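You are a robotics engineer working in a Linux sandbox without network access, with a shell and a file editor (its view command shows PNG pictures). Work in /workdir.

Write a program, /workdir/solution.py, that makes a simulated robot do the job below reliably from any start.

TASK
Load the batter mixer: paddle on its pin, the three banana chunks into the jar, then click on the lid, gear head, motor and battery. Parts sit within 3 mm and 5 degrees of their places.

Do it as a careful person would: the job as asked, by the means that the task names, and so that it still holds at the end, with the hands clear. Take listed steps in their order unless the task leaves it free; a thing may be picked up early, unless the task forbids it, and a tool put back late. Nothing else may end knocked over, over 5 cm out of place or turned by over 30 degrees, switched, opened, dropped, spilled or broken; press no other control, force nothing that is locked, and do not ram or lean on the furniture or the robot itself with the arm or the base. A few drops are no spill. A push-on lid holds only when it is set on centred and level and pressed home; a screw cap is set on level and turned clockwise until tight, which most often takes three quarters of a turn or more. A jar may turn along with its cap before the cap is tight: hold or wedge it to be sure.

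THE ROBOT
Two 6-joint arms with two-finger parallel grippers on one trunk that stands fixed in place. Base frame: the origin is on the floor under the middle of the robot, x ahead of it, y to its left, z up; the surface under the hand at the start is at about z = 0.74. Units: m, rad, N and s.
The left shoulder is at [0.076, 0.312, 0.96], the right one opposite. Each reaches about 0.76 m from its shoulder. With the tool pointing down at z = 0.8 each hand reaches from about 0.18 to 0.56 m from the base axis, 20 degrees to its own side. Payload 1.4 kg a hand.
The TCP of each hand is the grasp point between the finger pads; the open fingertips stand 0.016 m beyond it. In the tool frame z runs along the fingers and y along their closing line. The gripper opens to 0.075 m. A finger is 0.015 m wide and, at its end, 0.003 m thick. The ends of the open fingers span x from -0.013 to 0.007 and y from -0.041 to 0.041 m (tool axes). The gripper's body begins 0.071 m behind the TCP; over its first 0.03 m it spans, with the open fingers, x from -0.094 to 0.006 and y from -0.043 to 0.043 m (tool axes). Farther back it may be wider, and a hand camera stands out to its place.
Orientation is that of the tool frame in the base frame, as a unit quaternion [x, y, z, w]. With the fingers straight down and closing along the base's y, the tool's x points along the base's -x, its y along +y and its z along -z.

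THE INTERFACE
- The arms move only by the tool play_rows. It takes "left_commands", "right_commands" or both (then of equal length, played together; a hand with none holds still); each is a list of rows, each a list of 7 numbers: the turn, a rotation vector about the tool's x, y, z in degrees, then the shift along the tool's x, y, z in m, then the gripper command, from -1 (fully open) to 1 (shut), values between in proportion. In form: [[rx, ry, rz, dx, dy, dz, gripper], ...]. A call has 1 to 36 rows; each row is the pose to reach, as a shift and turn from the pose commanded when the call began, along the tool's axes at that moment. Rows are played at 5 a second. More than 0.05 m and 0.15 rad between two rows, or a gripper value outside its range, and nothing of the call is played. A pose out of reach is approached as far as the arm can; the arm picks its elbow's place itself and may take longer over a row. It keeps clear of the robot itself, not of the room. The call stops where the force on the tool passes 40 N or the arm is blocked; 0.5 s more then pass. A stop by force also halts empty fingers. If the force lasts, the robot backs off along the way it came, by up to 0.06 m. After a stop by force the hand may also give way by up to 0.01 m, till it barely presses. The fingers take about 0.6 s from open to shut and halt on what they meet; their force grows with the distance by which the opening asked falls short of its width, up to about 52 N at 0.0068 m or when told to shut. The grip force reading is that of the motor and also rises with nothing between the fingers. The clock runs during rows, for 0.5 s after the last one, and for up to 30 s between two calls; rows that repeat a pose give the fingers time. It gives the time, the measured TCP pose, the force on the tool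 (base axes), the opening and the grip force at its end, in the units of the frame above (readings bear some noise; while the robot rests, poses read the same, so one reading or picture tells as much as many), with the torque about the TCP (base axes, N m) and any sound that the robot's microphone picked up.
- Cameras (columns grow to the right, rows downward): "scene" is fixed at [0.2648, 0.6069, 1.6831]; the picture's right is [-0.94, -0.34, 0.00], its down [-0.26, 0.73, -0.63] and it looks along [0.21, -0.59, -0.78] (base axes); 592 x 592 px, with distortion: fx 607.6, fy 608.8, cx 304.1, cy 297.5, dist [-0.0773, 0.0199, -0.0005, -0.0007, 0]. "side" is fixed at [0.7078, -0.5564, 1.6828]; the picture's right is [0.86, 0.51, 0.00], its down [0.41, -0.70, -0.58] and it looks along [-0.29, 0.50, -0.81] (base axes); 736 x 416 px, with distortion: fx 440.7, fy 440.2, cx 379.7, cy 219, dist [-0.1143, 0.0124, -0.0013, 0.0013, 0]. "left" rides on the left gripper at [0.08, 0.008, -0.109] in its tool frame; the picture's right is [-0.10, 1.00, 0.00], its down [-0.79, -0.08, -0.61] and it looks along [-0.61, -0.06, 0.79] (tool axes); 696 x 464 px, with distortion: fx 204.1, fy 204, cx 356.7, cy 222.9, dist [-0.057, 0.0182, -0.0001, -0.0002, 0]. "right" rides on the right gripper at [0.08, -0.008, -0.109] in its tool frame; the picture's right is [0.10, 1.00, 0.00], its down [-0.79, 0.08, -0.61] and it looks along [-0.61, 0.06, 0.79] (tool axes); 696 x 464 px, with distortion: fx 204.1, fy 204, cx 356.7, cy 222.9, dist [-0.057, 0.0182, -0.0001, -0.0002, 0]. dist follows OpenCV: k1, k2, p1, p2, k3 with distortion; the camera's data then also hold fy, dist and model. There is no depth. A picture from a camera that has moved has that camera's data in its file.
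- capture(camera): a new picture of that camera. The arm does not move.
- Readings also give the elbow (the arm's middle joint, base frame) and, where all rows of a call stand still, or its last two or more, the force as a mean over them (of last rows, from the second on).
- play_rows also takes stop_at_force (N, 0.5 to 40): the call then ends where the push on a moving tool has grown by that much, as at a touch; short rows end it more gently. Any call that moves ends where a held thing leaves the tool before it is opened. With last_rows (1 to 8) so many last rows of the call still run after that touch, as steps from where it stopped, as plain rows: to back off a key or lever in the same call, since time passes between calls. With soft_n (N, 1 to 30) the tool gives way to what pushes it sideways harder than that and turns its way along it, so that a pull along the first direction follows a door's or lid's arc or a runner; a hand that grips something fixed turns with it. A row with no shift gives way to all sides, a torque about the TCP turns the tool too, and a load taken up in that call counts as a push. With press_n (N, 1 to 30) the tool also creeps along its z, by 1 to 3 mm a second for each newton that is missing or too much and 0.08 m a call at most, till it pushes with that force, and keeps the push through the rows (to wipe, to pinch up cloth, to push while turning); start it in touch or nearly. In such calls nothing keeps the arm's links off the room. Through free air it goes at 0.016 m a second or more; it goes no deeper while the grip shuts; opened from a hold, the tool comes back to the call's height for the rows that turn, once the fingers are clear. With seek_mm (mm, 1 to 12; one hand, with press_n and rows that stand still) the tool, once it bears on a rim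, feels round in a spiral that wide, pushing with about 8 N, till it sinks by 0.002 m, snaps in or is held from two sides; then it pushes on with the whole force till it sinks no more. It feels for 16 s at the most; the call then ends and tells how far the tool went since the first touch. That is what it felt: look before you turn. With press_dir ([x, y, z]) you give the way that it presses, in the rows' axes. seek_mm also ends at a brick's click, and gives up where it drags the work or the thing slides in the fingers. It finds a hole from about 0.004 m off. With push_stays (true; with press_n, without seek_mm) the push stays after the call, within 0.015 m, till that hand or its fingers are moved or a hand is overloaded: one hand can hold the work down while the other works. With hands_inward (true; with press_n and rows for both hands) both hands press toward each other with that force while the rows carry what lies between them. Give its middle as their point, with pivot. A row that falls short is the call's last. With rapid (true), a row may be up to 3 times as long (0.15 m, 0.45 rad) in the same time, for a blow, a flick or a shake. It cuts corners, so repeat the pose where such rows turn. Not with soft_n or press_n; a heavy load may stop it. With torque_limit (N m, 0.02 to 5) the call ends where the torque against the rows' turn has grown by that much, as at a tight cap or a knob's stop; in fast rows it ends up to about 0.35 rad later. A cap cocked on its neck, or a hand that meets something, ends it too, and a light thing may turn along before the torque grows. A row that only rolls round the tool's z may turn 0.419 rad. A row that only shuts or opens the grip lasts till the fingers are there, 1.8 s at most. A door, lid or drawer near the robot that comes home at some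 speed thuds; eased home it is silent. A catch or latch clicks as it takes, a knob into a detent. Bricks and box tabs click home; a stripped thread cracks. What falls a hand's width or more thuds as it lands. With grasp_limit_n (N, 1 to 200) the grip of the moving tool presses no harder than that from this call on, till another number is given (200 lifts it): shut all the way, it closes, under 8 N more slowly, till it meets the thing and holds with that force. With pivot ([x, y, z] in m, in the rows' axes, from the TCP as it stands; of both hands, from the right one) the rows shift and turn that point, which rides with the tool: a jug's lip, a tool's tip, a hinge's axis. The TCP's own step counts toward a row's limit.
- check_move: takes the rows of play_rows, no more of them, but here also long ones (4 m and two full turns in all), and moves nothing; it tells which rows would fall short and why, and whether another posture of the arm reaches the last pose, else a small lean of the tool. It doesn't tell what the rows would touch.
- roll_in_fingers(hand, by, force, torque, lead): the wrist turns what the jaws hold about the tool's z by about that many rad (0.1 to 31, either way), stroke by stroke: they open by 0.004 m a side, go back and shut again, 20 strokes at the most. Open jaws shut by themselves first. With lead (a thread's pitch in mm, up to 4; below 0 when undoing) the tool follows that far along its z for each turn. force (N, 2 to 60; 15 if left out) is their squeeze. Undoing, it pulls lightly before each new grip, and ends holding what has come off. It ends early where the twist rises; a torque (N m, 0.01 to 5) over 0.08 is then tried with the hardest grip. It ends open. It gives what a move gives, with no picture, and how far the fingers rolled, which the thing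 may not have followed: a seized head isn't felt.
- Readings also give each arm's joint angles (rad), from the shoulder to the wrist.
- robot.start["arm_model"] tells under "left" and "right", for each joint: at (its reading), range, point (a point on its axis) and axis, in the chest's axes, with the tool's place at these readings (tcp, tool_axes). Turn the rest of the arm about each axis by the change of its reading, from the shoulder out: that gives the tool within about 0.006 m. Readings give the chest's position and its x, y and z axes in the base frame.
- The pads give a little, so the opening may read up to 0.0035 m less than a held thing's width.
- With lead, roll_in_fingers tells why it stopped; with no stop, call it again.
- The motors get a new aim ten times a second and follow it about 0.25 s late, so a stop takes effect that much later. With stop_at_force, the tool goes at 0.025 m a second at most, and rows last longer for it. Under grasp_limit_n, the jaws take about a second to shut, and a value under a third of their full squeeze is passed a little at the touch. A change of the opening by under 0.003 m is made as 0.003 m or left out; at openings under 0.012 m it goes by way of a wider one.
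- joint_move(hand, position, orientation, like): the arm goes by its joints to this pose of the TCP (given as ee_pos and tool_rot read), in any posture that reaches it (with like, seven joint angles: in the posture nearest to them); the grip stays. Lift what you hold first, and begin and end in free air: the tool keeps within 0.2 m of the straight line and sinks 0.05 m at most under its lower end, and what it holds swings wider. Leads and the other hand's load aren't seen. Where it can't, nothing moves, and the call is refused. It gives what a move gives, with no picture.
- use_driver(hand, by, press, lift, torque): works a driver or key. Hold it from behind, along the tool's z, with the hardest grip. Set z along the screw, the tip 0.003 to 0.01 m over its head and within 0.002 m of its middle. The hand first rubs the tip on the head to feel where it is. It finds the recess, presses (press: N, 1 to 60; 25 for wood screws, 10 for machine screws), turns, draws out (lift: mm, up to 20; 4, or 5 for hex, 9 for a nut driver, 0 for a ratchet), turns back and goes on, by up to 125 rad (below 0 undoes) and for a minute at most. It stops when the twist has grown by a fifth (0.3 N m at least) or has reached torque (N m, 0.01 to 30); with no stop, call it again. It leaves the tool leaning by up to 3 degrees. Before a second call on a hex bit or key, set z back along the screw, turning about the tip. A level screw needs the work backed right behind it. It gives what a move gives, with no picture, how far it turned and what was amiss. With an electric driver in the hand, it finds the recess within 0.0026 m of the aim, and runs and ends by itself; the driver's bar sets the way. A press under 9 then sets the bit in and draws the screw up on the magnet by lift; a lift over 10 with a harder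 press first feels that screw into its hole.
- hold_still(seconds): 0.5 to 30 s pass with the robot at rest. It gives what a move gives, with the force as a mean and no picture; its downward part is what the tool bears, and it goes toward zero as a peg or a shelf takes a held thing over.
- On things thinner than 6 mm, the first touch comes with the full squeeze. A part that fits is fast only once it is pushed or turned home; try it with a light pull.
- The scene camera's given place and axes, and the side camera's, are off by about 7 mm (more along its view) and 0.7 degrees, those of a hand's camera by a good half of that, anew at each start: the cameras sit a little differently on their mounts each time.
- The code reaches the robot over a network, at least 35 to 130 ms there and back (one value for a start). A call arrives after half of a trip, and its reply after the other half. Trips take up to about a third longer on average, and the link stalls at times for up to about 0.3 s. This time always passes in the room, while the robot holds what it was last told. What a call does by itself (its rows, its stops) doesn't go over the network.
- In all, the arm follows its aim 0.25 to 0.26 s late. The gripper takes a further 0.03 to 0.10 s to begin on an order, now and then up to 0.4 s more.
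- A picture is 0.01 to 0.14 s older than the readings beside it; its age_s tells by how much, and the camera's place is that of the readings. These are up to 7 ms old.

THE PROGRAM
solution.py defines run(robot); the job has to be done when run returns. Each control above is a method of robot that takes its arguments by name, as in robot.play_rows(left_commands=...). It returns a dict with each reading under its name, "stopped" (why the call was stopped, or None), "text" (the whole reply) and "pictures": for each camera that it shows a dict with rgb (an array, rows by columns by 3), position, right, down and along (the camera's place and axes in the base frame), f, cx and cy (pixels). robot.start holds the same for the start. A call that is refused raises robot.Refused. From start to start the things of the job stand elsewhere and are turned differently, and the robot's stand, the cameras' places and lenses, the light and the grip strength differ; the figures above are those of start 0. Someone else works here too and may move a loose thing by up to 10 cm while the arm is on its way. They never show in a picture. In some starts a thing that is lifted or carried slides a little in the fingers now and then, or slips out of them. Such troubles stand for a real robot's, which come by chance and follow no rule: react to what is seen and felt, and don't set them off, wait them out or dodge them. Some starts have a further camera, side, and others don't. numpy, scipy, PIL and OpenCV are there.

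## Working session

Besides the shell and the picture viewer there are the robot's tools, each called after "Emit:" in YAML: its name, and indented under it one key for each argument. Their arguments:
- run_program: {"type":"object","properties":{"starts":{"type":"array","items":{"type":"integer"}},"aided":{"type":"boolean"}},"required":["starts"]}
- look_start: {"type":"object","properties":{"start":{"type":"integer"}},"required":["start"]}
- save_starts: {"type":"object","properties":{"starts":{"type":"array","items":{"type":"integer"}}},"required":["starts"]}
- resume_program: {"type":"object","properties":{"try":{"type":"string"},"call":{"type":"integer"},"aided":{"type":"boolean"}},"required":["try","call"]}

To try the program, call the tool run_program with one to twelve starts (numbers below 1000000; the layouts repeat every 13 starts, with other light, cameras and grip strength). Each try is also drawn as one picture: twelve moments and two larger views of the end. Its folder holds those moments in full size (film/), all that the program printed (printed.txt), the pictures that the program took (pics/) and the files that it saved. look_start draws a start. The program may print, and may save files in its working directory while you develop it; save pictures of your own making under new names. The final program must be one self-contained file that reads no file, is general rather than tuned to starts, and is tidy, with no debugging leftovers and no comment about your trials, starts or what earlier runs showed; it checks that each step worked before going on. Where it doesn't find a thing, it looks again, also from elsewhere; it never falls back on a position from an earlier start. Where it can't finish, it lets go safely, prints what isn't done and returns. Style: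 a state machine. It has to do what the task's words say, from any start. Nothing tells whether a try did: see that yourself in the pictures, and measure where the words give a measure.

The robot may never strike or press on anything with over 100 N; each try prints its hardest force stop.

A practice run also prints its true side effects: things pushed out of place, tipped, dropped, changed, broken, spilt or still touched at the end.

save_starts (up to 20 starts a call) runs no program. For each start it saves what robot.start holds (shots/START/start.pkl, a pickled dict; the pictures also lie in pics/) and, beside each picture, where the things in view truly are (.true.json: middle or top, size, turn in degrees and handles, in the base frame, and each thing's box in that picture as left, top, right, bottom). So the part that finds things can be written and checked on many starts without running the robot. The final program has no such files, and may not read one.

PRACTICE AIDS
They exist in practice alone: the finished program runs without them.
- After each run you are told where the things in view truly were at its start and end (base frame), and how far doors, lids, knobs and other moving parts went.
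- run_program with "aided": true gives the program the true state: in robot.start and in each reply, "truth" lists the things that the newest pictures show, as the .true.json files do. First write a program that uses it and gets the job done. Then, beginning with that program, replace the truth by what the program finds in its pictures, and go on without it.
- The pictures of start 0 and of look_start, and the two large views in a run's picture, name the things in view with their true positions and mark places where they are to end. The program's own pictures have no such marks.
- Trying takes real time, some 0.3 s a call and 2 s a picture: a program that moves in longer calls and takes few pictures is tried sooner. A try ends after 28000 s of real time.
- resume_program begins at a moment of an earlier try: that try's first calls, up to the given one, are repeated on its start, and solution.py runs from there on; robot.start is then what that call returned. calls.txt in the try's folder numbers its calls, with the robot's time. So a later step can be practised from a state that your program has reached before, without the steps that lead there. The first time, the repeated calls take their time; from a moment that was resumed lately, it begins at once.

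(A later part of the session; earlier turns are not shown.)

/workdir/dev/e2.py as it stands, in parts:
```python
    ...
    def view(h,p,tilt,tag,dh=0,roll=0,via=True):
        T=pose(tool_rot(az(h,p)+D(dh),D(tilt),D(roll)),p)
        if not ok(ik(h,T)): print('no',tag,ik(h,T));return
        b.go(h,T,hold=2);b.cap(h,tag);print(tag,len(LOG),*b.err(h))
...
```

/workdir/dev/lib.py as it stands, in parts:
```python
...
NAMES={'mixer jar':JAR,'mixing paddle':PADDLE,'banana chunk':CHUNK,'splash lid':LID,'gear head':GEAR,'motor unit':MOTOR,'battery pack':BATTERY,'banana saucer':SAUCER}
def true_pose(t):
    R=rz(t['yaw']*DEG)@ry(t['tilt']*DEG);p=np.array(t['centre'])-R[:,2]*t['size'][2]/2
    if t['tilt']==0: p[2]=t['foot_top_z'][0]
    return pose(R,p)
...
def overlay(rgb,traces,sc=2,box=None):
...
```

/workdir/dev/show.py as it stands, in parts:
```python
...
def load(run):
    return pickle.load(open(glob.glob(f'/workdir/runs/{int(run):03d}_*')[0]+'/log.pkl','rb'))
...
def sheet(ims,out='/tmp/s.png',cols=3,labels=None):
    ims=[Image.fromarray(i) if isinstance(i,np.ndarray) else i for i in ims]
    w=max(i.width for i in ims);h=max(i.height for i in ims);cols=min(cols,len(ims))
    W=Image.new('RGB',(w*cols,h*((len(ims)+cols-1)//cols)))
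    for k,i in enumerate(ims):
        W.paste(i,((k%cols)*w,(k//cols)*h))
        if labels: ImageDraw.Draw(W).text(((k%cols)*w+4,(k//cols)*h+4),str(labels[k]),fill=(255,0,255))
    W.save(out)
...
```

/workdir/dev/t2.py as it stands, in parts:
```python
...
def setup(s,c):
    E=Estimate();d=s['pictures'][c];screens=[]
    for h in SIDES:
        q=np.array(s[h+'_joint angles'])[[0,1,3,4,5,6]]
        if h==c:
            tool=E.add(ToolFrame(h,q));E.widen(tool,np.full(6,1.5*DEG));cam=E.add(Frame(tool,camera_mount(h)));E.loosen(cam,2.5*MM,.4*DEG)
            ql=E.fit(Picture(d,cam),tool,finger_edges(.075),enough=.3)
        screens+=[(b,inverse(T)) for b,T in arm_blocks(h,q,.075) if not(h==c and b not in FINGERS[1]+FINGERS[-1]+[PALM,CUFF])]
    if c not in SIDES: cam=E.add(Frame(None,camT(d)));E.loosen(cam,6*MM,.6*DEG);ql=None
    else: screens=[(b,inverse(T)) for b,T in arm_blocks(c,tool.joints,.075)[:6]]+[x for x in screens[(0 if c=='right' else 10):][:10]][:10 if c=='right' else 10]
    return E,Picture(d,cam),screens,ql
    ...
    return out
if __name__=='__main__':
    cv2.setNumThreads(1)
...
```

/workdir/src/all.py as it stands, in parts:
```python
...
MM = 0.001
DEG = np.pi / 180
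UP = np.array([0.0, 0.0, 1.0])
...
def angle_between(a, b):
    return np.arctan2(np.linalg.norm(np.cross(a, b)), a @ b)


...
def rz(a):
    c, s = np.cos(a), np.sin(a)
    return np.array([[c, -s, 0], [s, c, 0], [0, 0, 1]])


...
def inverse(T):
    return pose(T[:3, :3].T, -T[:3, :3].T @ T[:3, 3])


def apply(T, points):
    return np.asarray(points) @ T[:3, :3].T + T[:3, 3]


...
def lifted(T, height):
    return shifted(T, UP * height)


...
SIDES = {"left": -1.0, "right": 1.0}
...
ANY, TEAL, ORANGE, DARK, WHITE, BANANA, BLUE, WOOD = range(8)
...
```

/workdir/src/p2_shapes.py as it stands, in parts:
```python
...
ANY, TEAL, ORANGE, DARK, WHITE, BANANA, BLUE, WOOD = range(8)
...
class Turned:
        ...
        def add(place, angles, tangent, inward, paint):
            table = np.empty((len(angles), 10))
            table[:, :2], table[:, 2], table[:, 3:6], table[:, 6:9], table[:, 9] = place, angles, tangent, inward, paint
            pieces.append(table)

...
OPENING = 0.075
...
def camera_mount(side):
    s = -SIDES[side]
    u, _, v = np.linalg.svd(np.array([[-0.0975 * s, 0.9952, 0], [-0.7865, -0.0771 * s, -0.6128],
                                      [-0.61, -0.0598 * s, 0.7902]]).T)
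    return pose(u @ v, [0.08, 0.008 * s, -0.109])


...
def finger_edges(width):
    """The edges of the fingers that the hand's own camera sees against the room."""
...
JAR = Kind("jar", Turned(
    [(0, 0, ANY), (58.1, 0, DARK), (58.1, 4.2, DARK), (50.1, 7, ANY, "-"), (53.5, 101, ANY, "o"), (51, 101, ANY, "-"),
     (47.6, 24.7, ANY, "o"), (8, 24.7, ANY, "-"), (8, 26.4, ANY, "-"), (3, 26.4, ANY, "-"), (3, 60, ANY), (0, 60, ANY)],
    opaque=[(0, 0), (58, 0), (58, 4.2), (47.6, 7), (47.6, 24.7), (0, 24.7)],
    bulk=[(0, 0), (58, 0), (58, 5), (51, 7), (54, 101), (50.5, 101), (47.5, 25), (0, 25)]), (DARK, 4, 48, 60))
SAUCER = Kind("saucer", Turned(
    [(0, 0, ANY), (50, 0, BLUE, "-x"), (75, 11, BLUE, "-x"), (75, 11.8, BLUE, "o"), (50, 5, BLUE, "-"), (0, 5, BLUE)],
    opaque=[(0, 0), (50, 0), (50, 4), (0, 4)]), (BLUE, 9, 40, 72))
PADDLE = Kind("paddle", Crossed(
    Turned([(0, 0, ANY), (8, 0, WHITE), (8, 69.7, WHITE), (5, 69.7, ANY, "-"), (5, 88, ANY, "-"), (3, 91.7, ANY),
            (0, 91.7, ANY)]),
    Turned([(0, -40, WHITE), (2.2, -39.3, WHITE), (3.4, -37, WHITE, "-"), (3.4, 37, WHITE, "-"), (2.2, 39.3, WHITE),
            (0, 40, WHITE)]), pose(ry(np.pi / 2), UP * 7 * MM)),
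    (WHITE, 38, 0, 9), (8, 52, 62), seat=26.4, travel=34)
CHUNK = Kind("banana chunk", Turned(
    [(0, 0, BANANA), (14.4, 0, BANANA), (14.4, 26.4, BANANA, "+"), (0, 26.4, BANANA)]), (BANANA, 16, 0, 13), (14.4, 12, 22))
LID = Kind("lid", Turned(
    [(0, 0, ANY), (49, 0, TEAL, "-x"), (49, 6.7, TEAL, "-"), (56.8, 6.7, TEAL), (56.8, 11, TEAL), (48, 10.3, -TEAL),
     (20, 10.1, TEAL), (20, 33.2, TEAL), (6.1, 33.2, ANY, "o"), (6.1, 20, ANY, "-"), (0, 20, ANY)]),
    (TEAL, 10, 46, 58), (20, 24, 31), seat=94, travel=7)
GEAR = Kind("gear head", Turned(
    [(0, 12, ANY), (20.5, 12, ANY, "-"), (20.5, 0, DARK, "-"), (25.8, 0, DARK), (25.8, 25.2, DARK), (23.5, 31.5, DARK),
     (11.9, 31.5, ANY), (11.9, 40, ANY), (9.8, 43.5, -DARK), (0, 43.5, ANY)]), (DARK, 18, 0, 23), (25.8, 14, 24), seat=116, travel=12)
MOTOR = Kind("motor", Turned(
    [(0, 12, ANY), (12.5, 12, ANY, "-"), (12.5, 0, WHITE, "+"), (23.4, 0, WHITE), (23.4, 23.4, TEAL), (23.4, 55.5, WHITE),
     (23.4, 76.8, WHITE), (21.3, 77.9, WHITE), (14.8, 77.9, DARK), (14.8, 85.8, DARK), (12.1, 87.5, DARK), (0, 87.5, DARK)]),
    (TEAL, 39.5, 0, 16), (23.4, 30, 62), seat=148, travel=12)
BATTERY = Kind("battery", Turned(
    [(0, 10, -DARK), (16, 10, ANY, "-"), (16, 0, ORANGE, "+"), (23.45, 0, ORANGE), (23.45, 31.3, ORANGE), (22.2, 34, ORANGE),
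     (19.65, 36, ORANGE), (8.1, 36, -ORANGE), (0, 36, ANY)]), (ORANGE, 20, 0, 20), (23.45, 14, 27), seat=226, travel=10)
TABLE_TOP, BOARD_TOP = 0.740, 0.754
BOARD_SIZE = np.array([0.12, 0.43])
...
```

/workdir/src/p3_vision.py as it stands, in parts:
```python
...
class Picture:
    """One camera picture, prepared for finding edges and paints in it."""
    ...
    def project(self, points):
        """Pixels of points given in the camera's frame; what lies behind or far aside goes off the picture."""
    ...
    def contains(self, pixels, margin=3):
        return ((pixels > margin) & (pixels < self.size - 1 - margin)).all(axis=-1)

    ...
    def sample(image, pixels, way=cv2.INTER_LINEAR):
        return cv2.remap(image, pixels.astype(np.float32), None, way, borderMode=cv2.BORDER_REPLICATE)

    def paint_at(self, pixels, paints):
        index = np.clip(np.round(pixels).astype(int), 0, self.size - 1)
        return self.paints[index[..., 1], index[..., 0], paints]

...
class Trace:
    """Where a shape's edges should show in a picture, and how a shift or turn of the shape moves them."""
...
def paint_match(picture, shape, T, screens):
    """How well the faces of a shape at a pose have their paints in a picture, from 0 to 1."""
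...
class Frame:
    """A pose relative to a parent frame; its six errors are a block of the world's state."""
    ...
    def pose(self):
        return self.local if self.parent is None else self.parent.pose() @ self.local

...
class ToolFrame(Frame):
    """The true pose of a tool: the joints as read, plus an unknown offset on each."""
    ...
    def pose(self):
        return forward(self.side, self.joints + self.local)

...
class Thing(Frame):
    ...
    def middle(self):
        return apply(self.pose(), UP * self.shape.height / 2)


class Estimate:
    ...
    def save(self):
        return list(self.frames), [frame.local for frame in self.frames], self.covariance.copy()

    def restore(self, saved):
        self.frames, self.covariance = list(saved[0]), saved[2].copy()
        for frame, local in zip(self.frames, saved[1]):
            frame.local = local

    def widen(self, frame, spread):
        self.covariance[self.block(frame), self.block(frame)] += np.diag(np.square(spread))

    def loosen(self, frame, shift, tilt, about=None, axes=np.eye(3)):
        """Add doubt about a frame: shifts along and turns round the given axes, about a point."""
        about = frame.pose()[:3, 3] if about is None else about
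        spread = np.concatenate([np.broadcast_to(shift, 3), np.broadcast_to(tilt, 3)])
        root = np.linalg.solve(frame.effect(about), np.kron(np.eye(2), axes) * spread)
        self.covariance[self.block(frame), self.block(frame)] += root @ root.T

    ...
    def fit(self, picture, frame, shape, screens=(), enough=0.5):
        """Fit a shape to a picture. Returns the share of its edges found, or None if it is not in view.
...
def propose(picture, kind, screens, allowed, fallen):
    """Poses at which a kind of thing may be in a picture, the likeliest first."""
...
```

Emit:
run_program:
  starts: [13,27,41,55,69,83,97,111,125,139,153,168]
  aided: true

```text
start 13: the program ran to its end; ended at 11 s after 14 calls; force stops 0; side effects: none; picture: runs/010_start13/film.png
truly, at the start (base frame, m): mixer jar middle [0.564, 0.035, 0.804], turned 48.0 degrees; mixing paddle middle [0.529, 0.207, 0.8], turned -15.0 degrees; banana chunk middle [0.528, 0.363, 0.772], turned -90.0 degrees; banana chunk middle [0.524, 0.304, 0.772], turned -40.0 degrees; banana chunk middle [0.578, 0.33, 0.772], turned 10.0 degrees; splash lid middle [0.508, -0.277, 0.771], turned -90.0 degrees; gear head middle [0.497, -0.394, 0.776], turned -120.0 degrees; motor unit middle [0.679, -0.1, 0.777], turned 9.0 degrees; battery pack middle [0.504, -0.121, 0.772], turned -42.0 degrees; banana saucer middle [0.544, 0.332, 0.76], turned -90.0 degrees
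truly, at the end (base frame, m): mixer jar middle [0.564, 0.035, 0.804], turned 48.0 degrees; mixing paddle middle [0.529, 0.207, 0.8], turned -15.0 degrees; banana chunk middle [0.528, 0.363, 0.772], turned -90.0 degrees; banana chunk middle [0.524, 0.304, 0.772], turned -40.0 degrees; banana chunk middle [0.578, 0.33, 0.772], turned 10.0 degrees; splash lid middle [0.508, -0.277, 0.771], turned -90.0 degrees; gear head middle [0.497, -0.394, 0.776], turned -120.0 degrees; motor unit middle [0.679, -0.1, 0.777], turned 9.0 degrees; battery pack middle [0.504, -0.121, 0.772], turned -42.0 degrees; banana saucer middle [0.544, 0.332, 0.76], turned -90.0 degrees; mixer board middle [0.561, 0.007, 0.762], turned -90.0 degrees

start 27: the program ran to its end; ended at 10 s after 14 calls; force stops 0; side effects: none; picture: runs/010_start27/film.png
truly, at the start (base frame, m): mixer jar middle [0.54, 0.006, 0.804], turned 0.0 degrees; mixing paddle middle [0.492, 0.187, 0.8], turned -16.0 degrees; banana chunk middle [0.494, 0.343, 0.772], turned -91.0 degrees; banana chunk middle [0.488, 0.285, 0.772], turned -41.0 degrees; banana chunk middle [0.543, 0.309, 0.772], turned 9.0 degrees; splash lid middle [0.46, -0.296, 0.771], turned -91.0 degrees; gear head middle [0.49, -0.434, 0.776], turned 25.0 degrees; motor unit middle [0.592, -0.184, 0.777], turned 142.0 degrees; battery pack middle [0.591, -0.367, 0.772], turned 159.0 degrees; banana saucer middle [0.509, 0.312, 0.76], turned -91.0 degrees
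truly, at the end (base frame, m): mixer jar middle [0.54, 0.006, 0.804], turned 0.0 degrees; mixing paddle middle [0.492, 0.187, 0.8], turned -16.0 degrees; banana chunk middle [0.494, 0.343, 0.772], turned -91.0 degrees; banana chunk middle [0.488, 0.285, 0.772], turned -41.0 degrees; banana chunk middle [0.543, 0.309, 0.772], turned 9.0 degrees; splash lid middle [0.46, -0.296, 0.771], turned -91.0 degrees; gear head middle [0.49, -0.434, 0.776], turned 25.0 degrees; motor unit middle [0.592, -0.184, 0.777], turned 142.0 degrees; battery pack middle [0.591, -0.367, 0.772], turned 159.0 degrees; banana saucer middle [0.509, 0.312, 0.76], turned -91.0 degrees; mixer board middle [0.519, -0.013, 0.762], turned -91.0 degrees

start 41: the program ran to its end; ended at 11 s after 14 calls; force stops 0; side effects: none; picture: runs/010_start41/film.png
truly, at the start (base frame, m): mixer jar middle [0.567, -0.097, 0.804], turned 83.0 degrees; mixing paddle middle [0.494, 0.166, 0.8], turned -14.0 degrees; banana chunk middle [0.491, 0.322, 0.772], turned -89.0 degrees; banana chunk middle [0.487, 0.263, 0.772], turned -39.0 degrees; banana chunk middle [0.541, 0.289, 0.772], turned 11.0 degrees; splash lid middle [0.591, -0.313, 0.771], turned -175.0 degrees; gear head middle [0.448, -0.267, 0.776], turned 14.0 degrees; motor unit middle [0.574, 0.101, 0.777], turned 130.0 degrees; battery pack middle [0.57, -0.439, 0.772], turned -109.0 degrees; banana saucer middle [0.507, 0.292, 0.76], turned -89.0 degrees; mixer board middle [0.528, -0.033, 0.762], turned -89.0 degrees
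truly, at the end (base frame, m): mixer jar middle [0.567, -0.097, 0.804], turned 83.0 degrees; mixing paddle middle [0.494, 0.166, 0.8], turned -14.0 degrees; banana chunk middle [0.491, 0.322, 0.772], turned -89.0 degrees; banana chunk middle [0.487, 0.263, 0.772], turned -39.0 degrees; banana chunk middle [0.541, 0.289, 0.772], turned 11.0 degrees; splash lid middle [0.591, -0.313, 0.771], turned -175.0 degrees; gear head middle [0.448, -0.267, 0.776], turned 14.0 degrees; motor unit middle [0.574, 0.101, 0.777], turned 130.0 degrees; battery pack middle [0.57, -0.439, 0.772], turned -109.0 degrees; banana saucer middle [0.507, 0.292, 0.76], turned -89.0 degrees; mixer board middle [0.528, -0.033, 0.762], turned -89.0 degrees

start 55: the program ran to its end; ended at 10 s after 14 calls; force stops 0; side effects: none; picture: runs/010_start55/film.png
truly, at the start (base frame, m): mixer jar middle [0.505, 0.12, 0.804], turned -42.0 degrees; mixing paddle middle [0.486, 0.298, 0.8], turned -14.0 degrees; banana chunk middle [0.484, 0.454, 0.772], turned -89.0 degrees; banana chunk middle [0.48, 0.395, 0.772], turned -39.0 degrees; banana chunk middle [0.533, 0.421, 0.772], turned 11.0 degrees; splash lid middle [0.467, -0.186, 0.771], turned -89.0 degrees; gear head middle [0.586, -0.147, 0.776], turned 66.0 degrees; motor unit middle [0.532, -0.067, 0.777], turned -89.0 degrees; battery pack middle [0.581, -0.345, 0.767], turned 107.0 degrees; banana saucer middle [0.499, 0.423, 0.76], turned -89.0 degrees
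truly, at the end (base frame, m): mixer jar middle [0.505, 0.12, 0.804], turned -42.0 degrees; mixing paddle middle [0.486, 0.298, 0.8], turned -14.0 degrees; banana chunk middle [0.484, 0.454, 0.772], turned -89.0 degrees; banana chunk middle [0.48, 0.395, 0.772], turned -39.0 degrees; banana chunk middle [0.533, 0.421, 0.772], turned 11.0 degrees; splash lid middle [0.467, -0.186, 0.771], turned -89.0 degrees; gear head middle [0.586, -0.147, 0.776], turned 66.0 degrees; motor unit middle [0.532, -0.067, 0.777], turned -89.0 degrees; battery pack middle [0.581, -0.345, 0.767], turned 107.0 degrees; banana saucer middle [0.499, 0.423, 0.76], turned -89.0 degrees; mixer board middle [0.518, 0.099, 0.762], turned -89.0 degrees; mixer leaflet middle [0.775, 0.087, 0.873], turned -91.0 degrees

start 69: the program ran to its end; ended at 11 s after 14 calls; force stops 0; side effects: none; picture: runs/010_start69/film.png
truly, at the start (base frame, m): mixer jar middle [0.566, -0.007, 0.804], turned -28.0 degrees; mixing paddle middle [0.487, 0.202, 0.8], turned -15.0 degrees; banana chunk middle [0.487, 0.358, 0.772], turned -90.0 degrees; banana chunk middle [0.482, 0.299, 0.772], turned -40.0 degrees; banana chunk middle [0.536, 0.324, 0.772], turned 10.0 degrees; splash lid middle [0.446, -0.173, 0.771], turned -13.0 degrees; gear head middle [0.443, -0.394, 0.776], turned -90.0 degrees; motor unit middle [0.623, -0.178, 0.777], turned 139.0 degrees; battery pack middle [0.61, -0.37, 0.772], turned -1.0 degrees; mixer board middle [0.518, 0.002, 0.762], turned -90.0 degrees; banana saucer middle [0.502, 0.327, 0.76], turned -90.0 degrees
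truly, at the end (base frame, m): mixer jar middle [0.566, -0.007, 0.804], turned -28.0 degrees; mixing paddle middle [0.487, 0.202, 0.8], turned -15.0 degrees; banana chunk middle [0.487, 0.358, 0.772], turned -90.0 degrees; banana chunk middle [0.482, 0.299, 0.772], turned -40.0 degrees; banana chunk middle [0.536, 0.324, 0.772], turned 10.0 degrees; splash lid middle [0.446, -0.173, 0.771], turned -13.0 degrees; gear head middle [0.443, -0.394, 0.776], turned -90.0 degrees; motor unit middle [0.623, -0.178, 0.777], turned 139.0 degrees; battery pack middle [0.61, -0.37, 0.772], turned -1.0 degrees; banana saucer middle [0.502, 0.327, 0.76], turned -90.0 degrees; mixer board middle [0.518, 0.002, 0.762], turned -90.0 degrees

start 83: the program ran to its end; ended at 10 s after 14 calls; force stops 0; side effects: none; picture: runs/010_start83/film.png
truly, at the start (base frame, m): mixer jar middle [0.52, 0.028, 0.804], turned -35.0 degrees; mixing paddle middle [0.49, 0.2, 0.8], turned -15.0 degrees; banana chunk middle [0.49, 0.356, 0.772], turned -90.0 degrees; banana chunk middle [0.485, 0.297, 0.772], turned -40.0 degrees; banana chunk middle [0.539, 0.322, 0.772], turned 10.0 degrees; splash lid middle [0.531, -0.277, 0.771], turned -79.0 degrees; gear head middle [0.444, -0.447, 0.771], turned -136.0 degrees; motor unit middle [0.614, -0.125, 0.777], turned 159.0 degrees; battery pack middle [0.568, -0.386, 0.772], turned -177.0 degrees; mixer board middle [0.52, 0.0, 0.762], turned -90.0 degrees; banana saucer middle [0.505, 0.325, 0.76], turned -90.0 degrees
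truly, at the end (base frame, m): mixer jar middle [0.52, 0.028, 0.804], turned -35.0 degrees; mixing paddle middle [0.49, 0.2, 0.8], turned -15.0 degrees; banana chunk middle [0.49, 0.356, 0.772], turned -90.0 degrees; banana chunk middle [0.485, 0.297, 0.772], turned -40.0 degrees; banana chunk middle [0.539, 0.322, 0.772], turned 10.0 degrees; splash lid middle [0.531, -0.277, 0.771], turned -79.0 degrees; gear head middle [0.444, -0.447, 0.771], turned -136.0 degrees; motor unit middle [0.614, -0.125, 0.777], turned 159.0 degrees; battery pack middle [0.568, -0.386, 0.772], turned -177.0 degrees; banana saucer middle [0.505, 0.325, 0.76], turned -90.0 degrees; mixer board middle [0.52, 0.0, 0.762], turned -90.0 degrees

start 97: the program ran to its end; ended at 10 s after 14 calls; force stops 0; side effects: none; picture: runs/010_start97/film.png
truly, at the start (base frame, m): mixer jar middle [0.528, 0.062, 0.804], turned -162.0 degrees; mixing paddle middle [0.54, 0.25, 0.8], turned -15.0 degrees; banana chunk middle [0.54, 0.406, 0.772], turned -90.0 degrees; banana chunk middle [0.535, 0.347, 0.772], turned -40.0 degrees; banana chunk middle [0.589, 0.372, 0.772], turned 10.0 degrees; splash lid middle [0.571, -0.191, 0.771], turned -69.0 degrees; gear head middle [0.495, -0.346, 0.776], turned -90.0 degrees; motor unit middle [0.665, 0.045, 0.777], turned 9.0 degrees; battery pack middle [0.571, -0.351, 0.772], turned -1.0 degrees; banana saucer middle [0.555, 0.375, 0.76], turned -90.0 degrees; mixer board middle [0.57, 0.05, 0.762], turned -90.0 degrees
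truly, at the end (base frame, m): mixer jar middle [0.528, 0.062, 0.804], turned -162.0 degrees; mixing paddle middle [0.54, 0.25, 0.8], turned -15.0 degrees; banana chunk middle [0.54, 0.406, 0.772], turned -90.0 degrees; banana chunk middle [0.535, 0.347, 0.772], turned -40.0 degrees; banana chunk middle [0.589, 0.372, 0.772], turned 10.0 degrees; splash lid middle [0.571, -0.191, 0.771], turned -69.0 degrees; gear head middle [0.495, -0.346, 0.776], turned -90.0 degrees; motor unit middle [0.665, 0.045, 0.777], turned 9.0 degrees; battery pack middle [0.571, -0.351, 0.772], turned -1.0 degrees; banana saucer middle [0.555, 0.375, 0.76], turned -90.0 degrees; mixer board middle [0.57, 0.05, 0.762], turned -90.0 degrees

start 111: the program ran to its end; ended at 10 s after 14 calls; force stops 0; side effects: none; picture: runs/010_start111/film.png
truly, at the start (base frame, m): mixer jar middle [0.546, 0.055, 0.804], turned 118.0 degrees; mixing paddle middle [0.48, 0.26, 0.8], turned -12.0 degrees; banana chunk middle [0.473, 0.415, 0.772], turned -87.0 degrees; banana chunk middle [0.471, 0.356, 0.772], turned -37.0 degrees; banana chunk middle [0.524, 0.384, 0.772], turned 13.0 degrees; splash lid middle [0.477, -0.225, 0.771], turned -87.0 degrees; gear head middle [0.494, -0.353, 0.776], turned -44.0 degrees; motor unit middle [0.589, -0.079, 0.777], turned 133.0 degrees; battery pack middle [0.611, -0.174, 0.772], turned -55.0 degrees; mixer board middle [0.519, 0.061, 0.762], turned -87.0 degrees; banana saucer middle [0.489, 0.385, 0.76], turned -87.0 degrees
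truly, at the end (base frame, m): mixer jar middle [0.546, 0.055, 0.804], turned 118.0 degrees; mixing paddle middle [0.48, 0.26, 0.8], turned -12.0 degrees; banana chunk middle [0.473, 0.415, 0.772], turned -87.0 degrees; banana chunk middle [0.471, 0.356, 0.772], turned -37.0 degrees; banana chunk middle [0.524, 0.384, 0.772], turned 13.0 degrees; splash lid middle [0.477, -0.225, 0.771], turned -87.0 degrees; gear head middle [0.494, -0.353, 0.776], turned -44.0 degrees; motor unit middle [0.589, -0.079, 0.777], turned 133.0 degrees; battery pack middle [0.611, -0.174, 0.772], turned -55.0 degrees; banana saucer middle [0.489, 0.385, 0.76], turned -87.0 degrees; mixer board middle [0.519, 0.061, 0.762], turned -87.0 degrees; mixer leaflet middle [0.78, 0.075, 0.873], turned -89.0 degrees

start 125: the program ran to its end; ended at 11 s after 14 calls; force stops 0; side effects: none; picture: runs/010_start125/film.png
truly, at the start (base frame, m): mixer jar middle [0.497, -0.138, 0.804], turned 178.0 degrees; mixing paddle middle [0.49, 0.1, 0.8], turned -15.0 degrees; banana chunk middle [0.49, 0.256, 0.772], turned -90.0 degrees; banana chunk middle [0.485, 0.197, 0.772], turned -40.0 degrees; banana chunk middle [0.539, 0.222, 0.772], turned 10.0 degrees; splash lid middle [0.465, -0.384, 0.771], turned -90.0 degrees; gear head middle [0.435, -0.548, 0.77], turned -140.0 degrees; motor unit middle [0.621, -0.1, 0.777], turned 78.0 degrees; battery pack middle [0.637, -0.389, 0.772], turned -40.0 degrees; mixer board middle [0.52, -0.1, 0.762], turned -90.0 degrees; banana saucer middle [0.505, 0.225, 0.76], turned -90.0 degrees
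truly, at the end (base frame, m): mixer jar middle [0.497, -0.138, 0.804], turned 178.0 degrees; mixing paddle middle [0.49, 0.1, 0.8], turned -15.0 degrees; banana chunk middle [0.49, 0.256, 0.772], turned -90.0 degrees; banana chunk middle [0.485, 0.197, 0.772], turned -40.0 degrees; banana chunk middle [0.539, 0.222, 0.772], turned 10.0 degrees; splash lid middle [0.465, -0.384, 0.771], turned -90.0 degrees; gear head middle [0.435, -0.548, 0.77], turned -140.0 degrees; motor unit middle [0.621, -0.1, 0.777], turned 78.0 degrees; battery pack middle [0.637, -0.389, 0.772], turned -40.0 degrees; banana saucer middle [0.505, 0.225, 0.76], turned -90.0 degrees; mixer board middle [0.52, -0.1, 0.762], turned -90.0 degrees; mixer leaflet middle [0.784, -0.071, 0.873], turned -90.0 degrees

start 139: the program ran to its end; ended at 10 s after 14 calls; force stops 0; side effects: none; picture: runs/010_start139/film.png
truly, at the start (base frame, m): mixer jar middle [0.506, -0.036, 0.804], turned -117.0 degrees; mixing paddle middle [0.485, 0.147, 0.8], turned -16.0 degrees; banana chunk middle [0.489, 0.303, 0.772], turned -91.0 degrees; banana chunk middle [0.483, 0.245, 0.772], turned -41.0 degrees; banana chunk middle [0.537, 0.268, 0.772], turned 9.0 degrees; splash lid middle [0.448, -0.336, 0.771], turned -91.0 degrees; gear head middle [0.607, -0.423, 0.776], turned -174.0 degrees; motor unit middle [0.502, -0.162, 0.777], turned -155.0 degrees; battery pack middle [0.565, -0.313, 0.772], turned -133.0 degrees; mixer board middle [0.51, -0.053, 0.762], turned -91.0 degrees; banana saucer middle [0.503, 0.272, 0.76], turned -91.0 degrees
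truly, at the end (base frame, m): mixer jar middle [0.506, -0.036, 0.804], turned -117.0 degrees; mixing paddle middle [0.485, 0.147, 0.8], turned -16.0 degrees; banana chunk middle [0.489, 0.303, 0.772], turned -91.0 degrees; banana chunk middle [0.483, 0.245, 0.772], turned -41.0 degrees; banana chunk middle [0.537, 0.268, 0.772], turned 9.0 degrees; splash lid middle [0.448, -0.336, 0.771], turned -91.0 degrees; gear head middle [0.607, -0.423, 0.776], turned -174.0 degrees; motor unit middle [0.502, -0.162, 0.777], turned -155.0 degrees; battery pack middle [0.565, -0.313, 0.772], turned -133.0 degrees; banana saucer middle [0.503, 0.272, 0.76], turned -91.0 degrees; mixer board middle [0.51, -0.053, 0.762], turned -91.0 degrees; mixer leaflet middle [0.77, 0.044, 0.873], turned -92.0 degrees

start 153: the program ran to its end; ended at 10 s after 14 calls; force stops 0; side effects: none; picture: runs/010_start153/film.png
truly, at the start (base frame, m): mixer jar middle [0.557, 0.056, 0.804], turned 25.0 degrees; mixing paddle middle [0.532, 0.197, 0.8], turned -17.0 degrees; banana chunk middle [0.537, 0.353, 0.772], turned -92.0 degrees; banana chunk middle [0.53, 0.294, 0.772], turned -42.0 degrees; banana chunk middle [0.585, 0.317, 0.772], turned 8.0 degrees; splash lid middle [0.507, -0.304, 0.771], turned 26.0 degrees; gear head middle [0.65, -0.362, 0.776], turned -29.0 degrees; motor unit middle [0.531, -0.16, 0.777], turned -166.0 degrees; battery pack middle [0.527, -0.473, 0.763], turned -54.0 degrees; banana saucer middle [0.551, 0.321, 0.76], turned -92.0 degrees
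truly, at the end (base frame, m): mixer jar middle [0.557, 0.056, 0.804], turned 25.0 degrees; mixing paddle middle [0.532, 0.197, 0.8], turned -17.0 degrees; banana chunk middle [0.537, 0.353, 0.772], turned -92.0 degrees; banana chunk middle [0.53, 0.294, 0.772], turned -42.0 degrees; banana chunk middle [0.585, 0.317, 0.772], turned 8.0 degrees; splash lid middle [0.507, -0.304, 0.771], turned 26.0 degrees; gear head middle [0.65, -0.362, 0.776], turned -29.0 degrees; motor unit middle [0.531, -0.16, 0.777], turned -166.0 degrees; battery pack middle [0.527, -0.473, 0.763], turned -54.0 degrees; banana saucer middle [0.551, 0.321, 0.76], turned -92.0 degrees; mixer board middle [0.554, -0.004, 0.762], turned -92.0 degrees

start 168: the program ran to its end; ended at 10 s after 14 calls; force stops 0; side effects: none; picture: runs/010_start168/film.png
truly, at the start (base frame, m): mixer jar middle [0.54, 0.091, 0.804], turned -46.0 degrees; mixing paddle middle [0.484, 0.254, 0.8], turned -16.0 degrees; banana chunk middle [0.486, 0.41, 0.772], turned -91.0 degrees; banana chunk middle [0.48, 0.351, 0.772], turned -41.0 degrees; banana chunk middle [0.534, 0.376, 0.772], turned 9.0 degrees; splash lid middle [0.431, -0.26, 0.771], turned -171.0 degrees; gear head middle [0.567, -0.223, 0.776], turned -138.0 degrees; motor unit middle [0.597, -0.125, 0.777], turned -47.0 degrees; battery pack middle [0.539, -0.365, 0.772], turned -174.0 degrees; mixer board middle [0.511, 0.054, 0.762], turned -91.0 degrees; banana saucer middle [0.5, 0.379, 0.76], turned -91.0 degrees
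truly, at the end (base frame, m): mixer jar middle [0.54, 0.091, 0.804], turned -46.0 degrees; mixing paddle middle [0.484, 0.254, 0.8], turned -16.0 degrees; banana chunk middle [0.486, 0.41, 0.772], turned -91.0 degrees; banana chunk middle [0.48, 0.351, 0.772], turned -41.0 degrees; banana chunk middle [0.534, 0.376, 0.772], turned 9.0 degrees; splash lid middle [0.431, -0.26, 0.771], turned -171.0 degrees; gear head middle [0.567, -0.223, 0.776], turned -138.0 degrees; motor unit middle [0.597, -0.125, 0.777], turned -47.0 degrees; battery pack middle [0.539, -0.365, 0.772], turned -174.0 degrees; banana saucer middle [0.5, 0.379, 0.76], turned -91.0 degrees; mixer board middle [0.511, 0.054, 0.762], turned -91.0 degrees; mixer leaflet middle [0.773, 0.102, 0.873], turned -87.0 degrees
```

```bash
cd /workdir/src && cat >> p3_vision.py <<'E'


class Scene(Estimate):
    """The two tools with their cameras, the board, and the things found so far."""

    def __init__(self, joints):
        super().__init__()
        self.tools = {side: self.add(ToolFrame(side, joints[side])) for side in SIDES}
        self.cameras = {side: self.add(Frame(self.tools[side], camera_mount(side))) for side in SIDES}
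        self.widths = dict.fromkeys(SIDES, OPENING)
        self.board = None
        for side in SIDES:
            self.widen(self.tools[side], np.array([1, 1.2, 1.2, 1.8, 1.5, 1.8]) * DEG)
            self.loosen(self.cameras[side], 2.5 * MM, 0.45 * DEG)

    def things(self, kind=None):
        return [frame for frame in self.frames if isinstance(frame, Thing) and kind in (None, frame.kind)]

    def one(self, kind):
        return next(iter(self.things(kind)), None)

    def move(self, side, joints, width):
        """Take up new joint readings; play in the gears and sag make the offsets less certain."""
        tool = self.tools[side]
        travel = abs(joints - tool.joints)
        self.widen(tool, np.minimum(0.5 * travel, 0.15 * DEG) + np.sqrt(travel.max()) * 0.4 * DEG)
        tool.joints, self.widths[side] = joints, width

    def arm_blocks(self, side):
        return arm_blocks(side, self.tools[side].joints + self.tools[side].local, self.widths[side])

    def screens(self, picture, but=None):
        """All that may stand between a camera and a thing."""
        screens = [(thing.shape, thing.pose()) for thing in self.things() if thing is not but and thing.kind is not SAUCER]
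        for side in SIDES:
            screens += self.arm_blocks(side)[:6 if picture.frame is self.cameras[side] else None]
        return [(shape, inverse(T)) for shape, T in screens]

    def align_camera(self, picture, side):
        return self.fit(picture, self.tools[side], finger_edges(self.widths[side]), enough=0.6)

    def refit(self, picture, thing, enough=0.45):
        """How well a known thing fits a picture, or None if it is not in view. A good fit is taken up."""
        saved, screens = self.save(), self.screens(picture, thing)
        quality = self.fit(picture, thing, thing.shape, screens, min(enough, 0.3))
        if quality:
            quality *= 0.35 + 0.65 * paint_match(picture, thing.shape, thing.pose(), screens)
            if quality < enough:
                self.restore(saved)
        return quality

    def over_board(self, point):
        """How far a point lies inside the board's outline; below zero outside."""
        return 1 if self.board is None else (BOARD_SIZE - abs(apply(inverse(self.board), point)[:2])).min()

    def set_down(self, kind, T):
        """Add a thing near a pose, resting on the surface there."""
        thing = self.add(Thing(kind, T))
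        inside, slope = self.over_board(thing.middle()), angle_between(T[:3, 2], UP)
        leans = 10 * DEG < slope < 70 * DEG
        level = BOARD_TOP if inside > 0 else TABLE_TOP
        level += 5 * MM * (kind is CHUNK and inside > 0)
        doubt = 7 * MM if leans or abs(inside) < 20 * MM else 3 * MM if kind is CHUNK else 0.7 * MM
        thing.local = lifted(T, level - apply(T, kind.shape.skin)[:, 2].min())
        tilt = 12 * DEG if leans else 0.4 * DEG if kind is JAR else 1.5 * DEG
        self.loosen(thing, [15 * MM, 15 * MM, doubt], [tilt, tilt, 12 * DEG], thing.middle())
        return thing

    def find(self, picture, kind, allowed, fallen=False, enough=0.45):
        """Search a picture for one more thing of a kind, and add it."""
        others = [thing for thing in self.things() if thing.parent is None and thing.kind is not SAUCER]

        def vacant(grid):
            free = allowed(grid)
            for other in others:
                size = min(other.shape.radius, other.kind.patch[2] + 5 * MM)
                free = free & (np.linalg.norm(grid - other.middle()[:2], axis=-1) > size + 0.5 * kind.patch[2])
            return free

        saved, best = self.save(), (enough, None)
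        for T in propose(picture, kind, self.screens(picture), vacant, fallen)[:6]:
            thing = self.set_down(kind, T)
            quality = self.refit(picture, thing, enough) or 0
            if quality >= enough:
                quality *= 1.05 if T[2, 2] > 0.99 else 1
                best = max(best, (quality, self.save()), key=lambda each: each[0])
            self.restore(saved)
        if best[1] is None:
            return None
        self.restore(best[1])
        self.frames[-1].quality = best[0]
        return self.frames[-1]

    def find_board(self, pictures):
        """Find the board as the rectangle that is lighter than the table round it."""
        along, across = np.linspace(-0.39, 0.39, 40), np.linspace(-0.08, 0.08, 12)
        flanks = [(x * BOARD_SIZE[0], y, x, 0) for x in (1, -1) for y in along]
        ends = [(x, y * BOARD_SIZE[1], 0, y) for y in (1, -1) for x in across]
        edge = np.array(flanks + ends)
        views = [(inverse(picture.frame.pose()), picture) for picture in pictures]

        def score(x, y, heading):
            T, total = pose(rz(heading), (x, y, BOARD_TOP)), 0
            points = apply(T, [np.pad(edge[:, :2] + side * 9 * MM * edge[:, 2:], ((0, 0), (0, 1))) for side in (-1, 1)])
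            for to_camera, picture in views:
                pixels = picture.project(apply(to_camera, points))
                inner, outer = np.log(picture.sample(picture.smooth, pixels)[..., 1] + 6)
                total += (np.tanh((inner - outer) / 0.3) * picture.paint_at(pixels[0], WOOD) * picture.contains(pixels[1])).sum()
            return total

        best = np.array([0.53, 0.0, 0.0])
        for spans in ((0.12, 0, 0.1), (0, 0.25, 0), (0.015, 0, 0.015), (0, 0.015, 0)):
            grid = [np.linspace(-span, span, 25 if span > 0.05 else 9) if span else [0] for span in spans]
            best = max((best + each for each in itertools.product(*grid)), key=lambda each: score(*each))
        self.board = pose(rz(best[2]), (*best[:2], BOARD_TOP))
E
sed -i '/^BOARD_EDGES/,+1d' p2_shapes.py; cd ../dev; cat > t4.py <<'E'
from lib import *
from multiprocessing import Pool
Q=lambda r,h:np.array(r[h+'_joint angles'])[[0,1,3,4,5,6]]
def job(f):
    sv=pickle.load(open(f,'rb'));i=int(f.split('start')[1].split('/')[0]);th={}
    for e in sv:
        for t in e[4]: th[t['name'],tuple(t['centre'])]=t
    th=list(th.values());S=Scene({h:Q(sv[-1][2],h) for h in SIDES});out=[];ims=[];t0=time.time();pics=[]
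    for j in(2,5):
        h,v,r,d,_=sv[j];p=Picture(d,S.cameras[h]);pics.append(p);S.align_camera(p,h)
    def sweep(p,kinds):
        for k in kinds:
            for t in S.things(k):
                q=S.refit(p,t)
                if q is not None: out.append((k.name,'refit',q))
            while len(S.things(k))<(3 if k is CHUNK else 1):
                t=S.find(p,k,lambda g:g[...,0]>.24,enough=.3)
                if t is None: break
                out.append((k.name,'find',t.quality,t,p))
    for p in pics: sweep(p,(JAR,SAUCER))
    S.find_board(pics)
    for p in pics[::-1]: sweep(p,(LID,MOTOR,BATTERY,GEAR))
    for p in pics: sweep(p,(PADDLE,CHUNK))
    txt=f'{i} {time.time()-t0:.0f}s '
    b=[t for t in th if 'board' in t['name']]
    if b: txt+=f"board {(S.board[:2,3]-b[0]['centre'][:2])*1000} {np.arctan2(S.board[1,0],S.board[0,0])/DEG-90-b[0]['yaw']:.1f}".replace('  ',' ')
    for k in NAMES.values():
        if not S.things(k): txt+=f' NO-{k.name}'
        for t in S.things(k):
            tt=min((x for x in th if NAMES.get(x['name']) is k),key=lambda x:np.linalg.norm(t.middle()-x['centre']))
            txt+=f" {k.name[:3]} {t.quality:.2f}/{np.linalg.norm(t.middle()-tt['centre'])*1000:.0f}"
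            if k in(GEAR,MOTOR,BATTERY): txt+=f"/{angle_between(t.pose()[:3,2],UP)/DEG-tt['tilt']:.0f}"
            if k is MOTOR: txt+=f"h{np.arctan2(t.pose()[1,2],t.pose()[0,2])/DEG:.0f}"
    pickle.dump([(t.kind.name,t.pose()) for t in S.things()]+[('board',S.board)],open(f'/tmp/lay{i%13}.pkl','wb'))
    ims=[overlay(sv[j][3]['rgb'],[Trace(p,t.shape,t.pose(),S.screens(p,t)) for t in S.things()],1,(0,0,696,300)) for j,p in zip((2,5),pics)]
    return txt,ims,[o for o in out if o[1]=='refit']
if __name__=='__main__':
    cv2.setNumThreads(1)
    with Pool(2) as p: out=p.map(job,sorted(glob.glob('/workdir/runs/010_*/sv.pkl')))
    for o in out: print(o[0])
    for k in NAMES.values(): print(k.name,np.sort([x[2] for o in out for x in o[2] if x[0]==k.name]))
    pickle.dump([o[1] for o in out],open('/tmp/ims.pkl','wb'));sheet(sum([o[1] for o in out[:3]],[]),cols=2)
E
export OMP_NUM_THREADS=1 OPENBLAS_NUM_THREADS=1; time python3 t4.py
```

```text
111 3s board [-46.5  43.17] 1.4 NO-jar pad 0.68/9 NO-banana chunk lid 0.68/3 NO-gear head mot 0.32/8/0h130 bat 0.55/8/0 NO-saucer
125 3s board [ 3.75 -4.17] 0.2 NO-jar pad 0.72/2 ban 0.58/3 ban 0.56/8 ban 0.56/8 lid 0.72/6 NO-gear head mot 0.43/4/0h57 bat 0.71/3/0 sau 0.62/8
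13 4s board [62.75 4.25] -1.0 jar 0.40/3 NO-paddle ban 0.36/5 ban 0.36/5 ban 0.37/5 lid 0.83/5 gea 0.37/352/20 NO-motor NO-battery NO-saucer
139 3s board [-12.5  7.58] 0.5 jar 0.53/16 pad 0.46/10 ban 0.32/14 NO-lid gea 0.41/195/25 mot 0.55/8/-0h27 bat 0.61/9/2 sau 0.55/12
153 3s board [9.75 4. ] 1.5 jar 0.39/2 pad 0.51/1 ban 0.39/2 ban 0.35/3 NO-lid NO-gear head mot 0.47/5/-1h-164 bat 0.95/18/-1 NO-saucer
168 3s board [-31.  -78.58] -4.9 jar 0.48/2 pad 0.99/2 ban 0.42/2 ban 0.42/3 ban 0.41/3 lid 0.79/2 gea 0.37/3/0 mot 0.30/3/0h-44 bat 0.69/3/1 sau 0.57/6
27 3s board [14.75 3.42] 2.0 jar 0.45/20 pad 0.77/5 ban 0.42/3 ban 0.42/3 ban 0.42/3 NO-lid NO-gear head NO-motor bat 0.48/16/89 sau 0.52/2
41 3s board [-8.  53.83] -1.3 jar 0.59/5 pad 0.75/3 ban 0.32/1 lid 0.67/4 NO-gear head mot 0.37/5/0h127 bat 0.75/8/1 sau 0.72/1
55 3s board [19.5 -8.17] -0.9 NO-jar pad 0.94/2 NO-banana chunk lid 0.56/1 gea 0.53/9/0 mot 0.67/7/-0h-85 bat 0.81/4/-0 NO-saucer
69 2s board [ 12.  -13.25] -2.7 jar 0.34/26 pad 0.80/7 NO-banana chunk lid 0.70/15 gea 0.34/365/22 mot 0.35/24/-0h46 bat 0.63/20/0 NO-saucer
83 3s board [107.5 162.92] -0.1 NO-jar pad 0.32/176 ban 0.34/64 ban 0.34/63 ban 0.33/63 lid 0.71/10 NO-gear head mot 0.38/5/-1h145 bat 0.59/15/1 NO-saucer
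97 3s board [ 0.  -15.83] -5.1 NO-jar pad 0.90/12 ban 0.36/10 ban 0.36/10 lid 0.77/5 gea 0.45/732/27 mot 0.43/7/0h9 bat 0.62/8/1 NO-saucer
jar [0.1  0.17 0.26 0.32 0.39 0.4  0.64]
paddle [0.47]
banana chunk []
lid [0.01 0.6 ]
gear head [0.05 0.34]
motor [0.04 0.08 0.11 0.14 0.25 0.32 0.52 0.53 0.69]
battery [0.7]
saucer []
real	0m21.582s
user	0m38.884s
sys	0m0.314s
```

View /tmp/s.png

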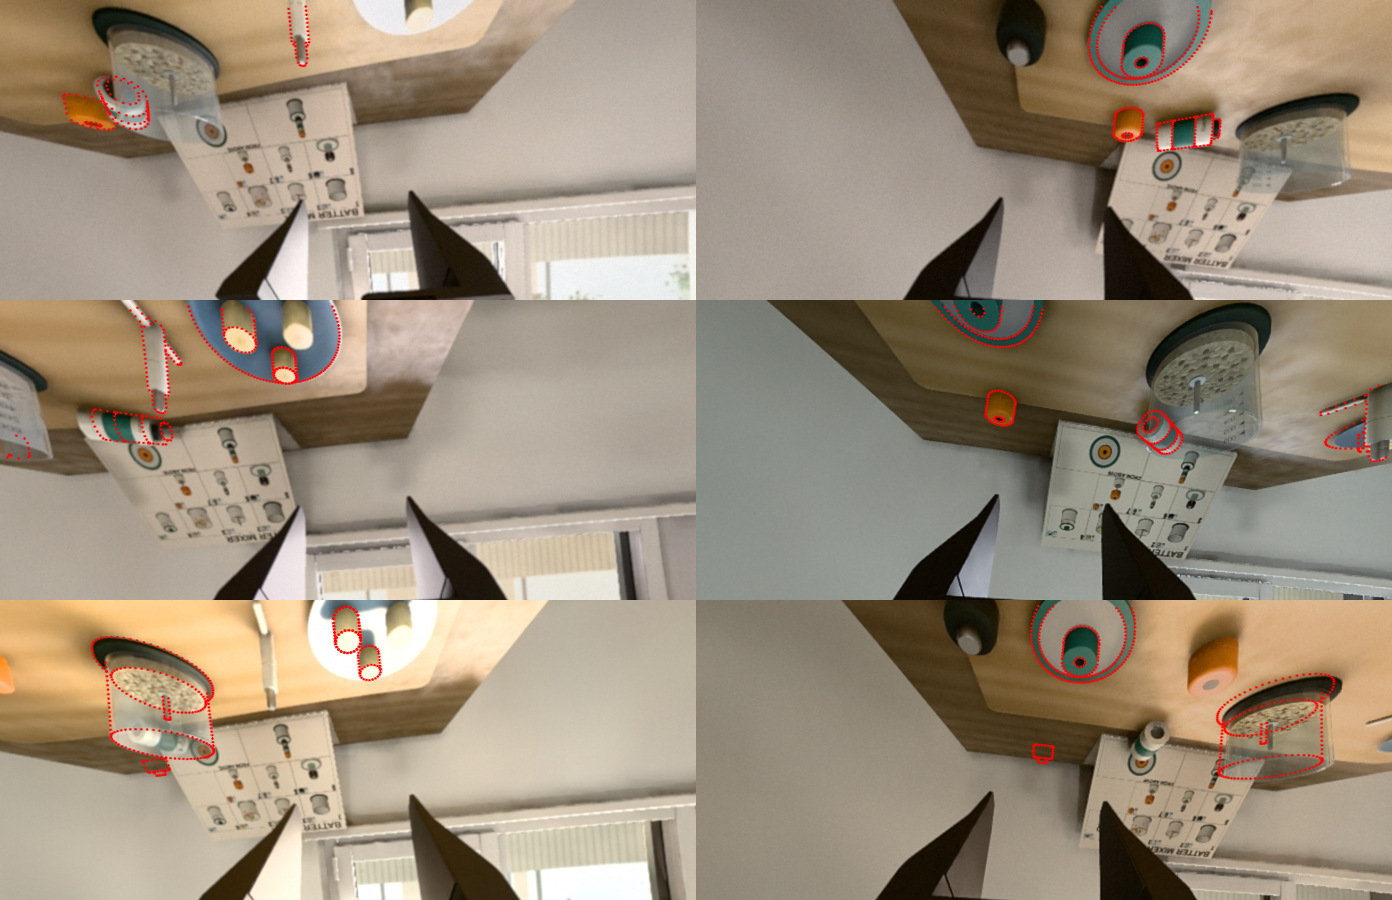

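```bash
cd /workdir/dev; cat > t5.py <<'E'
from lib import *
from t4 import Q
COL={TEAL:(0,255,200),ORANGE:(255,120,0),DARK:(120,0,160),WHITE:(255,255,255),BANANA:(255,255,0),BLUE:(0,80,255),WOOD:(60,40,0)}
ims=[]
for i,j,k in eval(sys.argv[1]):
    sv=pickle.load(open(f'/workdir/runs/010_start{i}/sv.pkl','rb'));h,v,r,d,th=sv[j]
    S=Scene({s:Q(r,s) for s in SIDES});p=Picture(d,S.cameras[h]);S.align_camera(p,h);sc=S.screens(p)
    T0=true_pose([t for t in th if NAMES.get(t['name']) is k][0]);res=[];best=None
    for T in propose(p,k,sc,lambda g:g[...,0]>.24,False)[:4]:
        sv_=S.save();t=S.set_down(k,T);q=S.fit(p,t,k.shape,sc,.01) or 0;m=paint_match(p,k.shape,t.pose(),sc)
        res.append((int(np.linalg.norm(T[:3,3]-T0[:3,3])*1000),round(float(q),2),round(float(m),2)))
        if res[-1][0]<50 and (best is None or q>best[0]): best=(q,Trace(p,k.shape,t.pose(),sc))
        S.restore(sv_)
    print(i,j,k.name,res)
    tr=best[1] if best else Trace(p,k.shape,T0,sc);u=tr.pixels.mean(0);u[1]=max(u[1],75);b=(u[0]-75,u[1]-75,u[0]+75,u[1]+75)
    m=np.clip(sum(p.paints[...,c,None]*np.array(v) for c,v in COL.items()),0,255).astype(np.uint8)
    ims+=[overlay(d['rgb'],[tr],2,b),overlay(m,[],2,b)]
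sheet(ims,cols=6)
E
python3 t5.py "[(111,5,GEAR),(13,5,GEAR),(111,5,JAR),(125,5,JAR),(13,5,BATTERY),(13,5,MOTOR),(13,2,PADDLE),(13,2,CHUNK),(27,5,MOTOR),(27,3,GEAR),(41,3,GEAR),(83,1,JAR)]"
```

```text
111 5 gear head [(31, 0.36, 0.54), (28, 0.33, 0.61), (43, 0.36, 0.51), (435, 0.43, 0.76)]
13 5 gear head [(875, 0.31, 0.64), (403, 0.35, 0.31), (399, 0.29, 0.08), (822, 0.18, 0.19)]
111 5 jar [(100, 0.29, 0.84)]
125 5 jar [(42, 0.35, 0.77)]
13 5 battery [(6, 0.31, 0.7), (26, 0.34, 0.46), (29, 0.39, 0.66), (25, 0.24, 0.59)]
13 5 motor [(236, 0.2, 0.1), (205, 0.19, 0.15), (93, 0.32, 0.31), (229, 0.22, 0.28)]
13 2 paddle [(66, 0.43, 0.31), (73, 0.23, 0.89), (68, 0.6, 0.29), (137, 0.29, 0.99)]
13 2 banana chunk [(60, 0.54, 0.42), (15, 0.43, 0.37)]
27 5 motor [(18, 0.59, 0.23), (93, 0.43, 0.0), (96, 0.35, 0.0)]
27 3 gear head [(16, 0.35, 0.46), (9, 0.34, 0.46), (13, 0.34, 0.44)]
41 3 gear head [(351, 0.33, 0.9), (379, 0.19, 0.82), (375, 0.28, 0.89)]
83 1 jar [(98, 0.32, 0.14), (482, 0.32, 0.25)]
```

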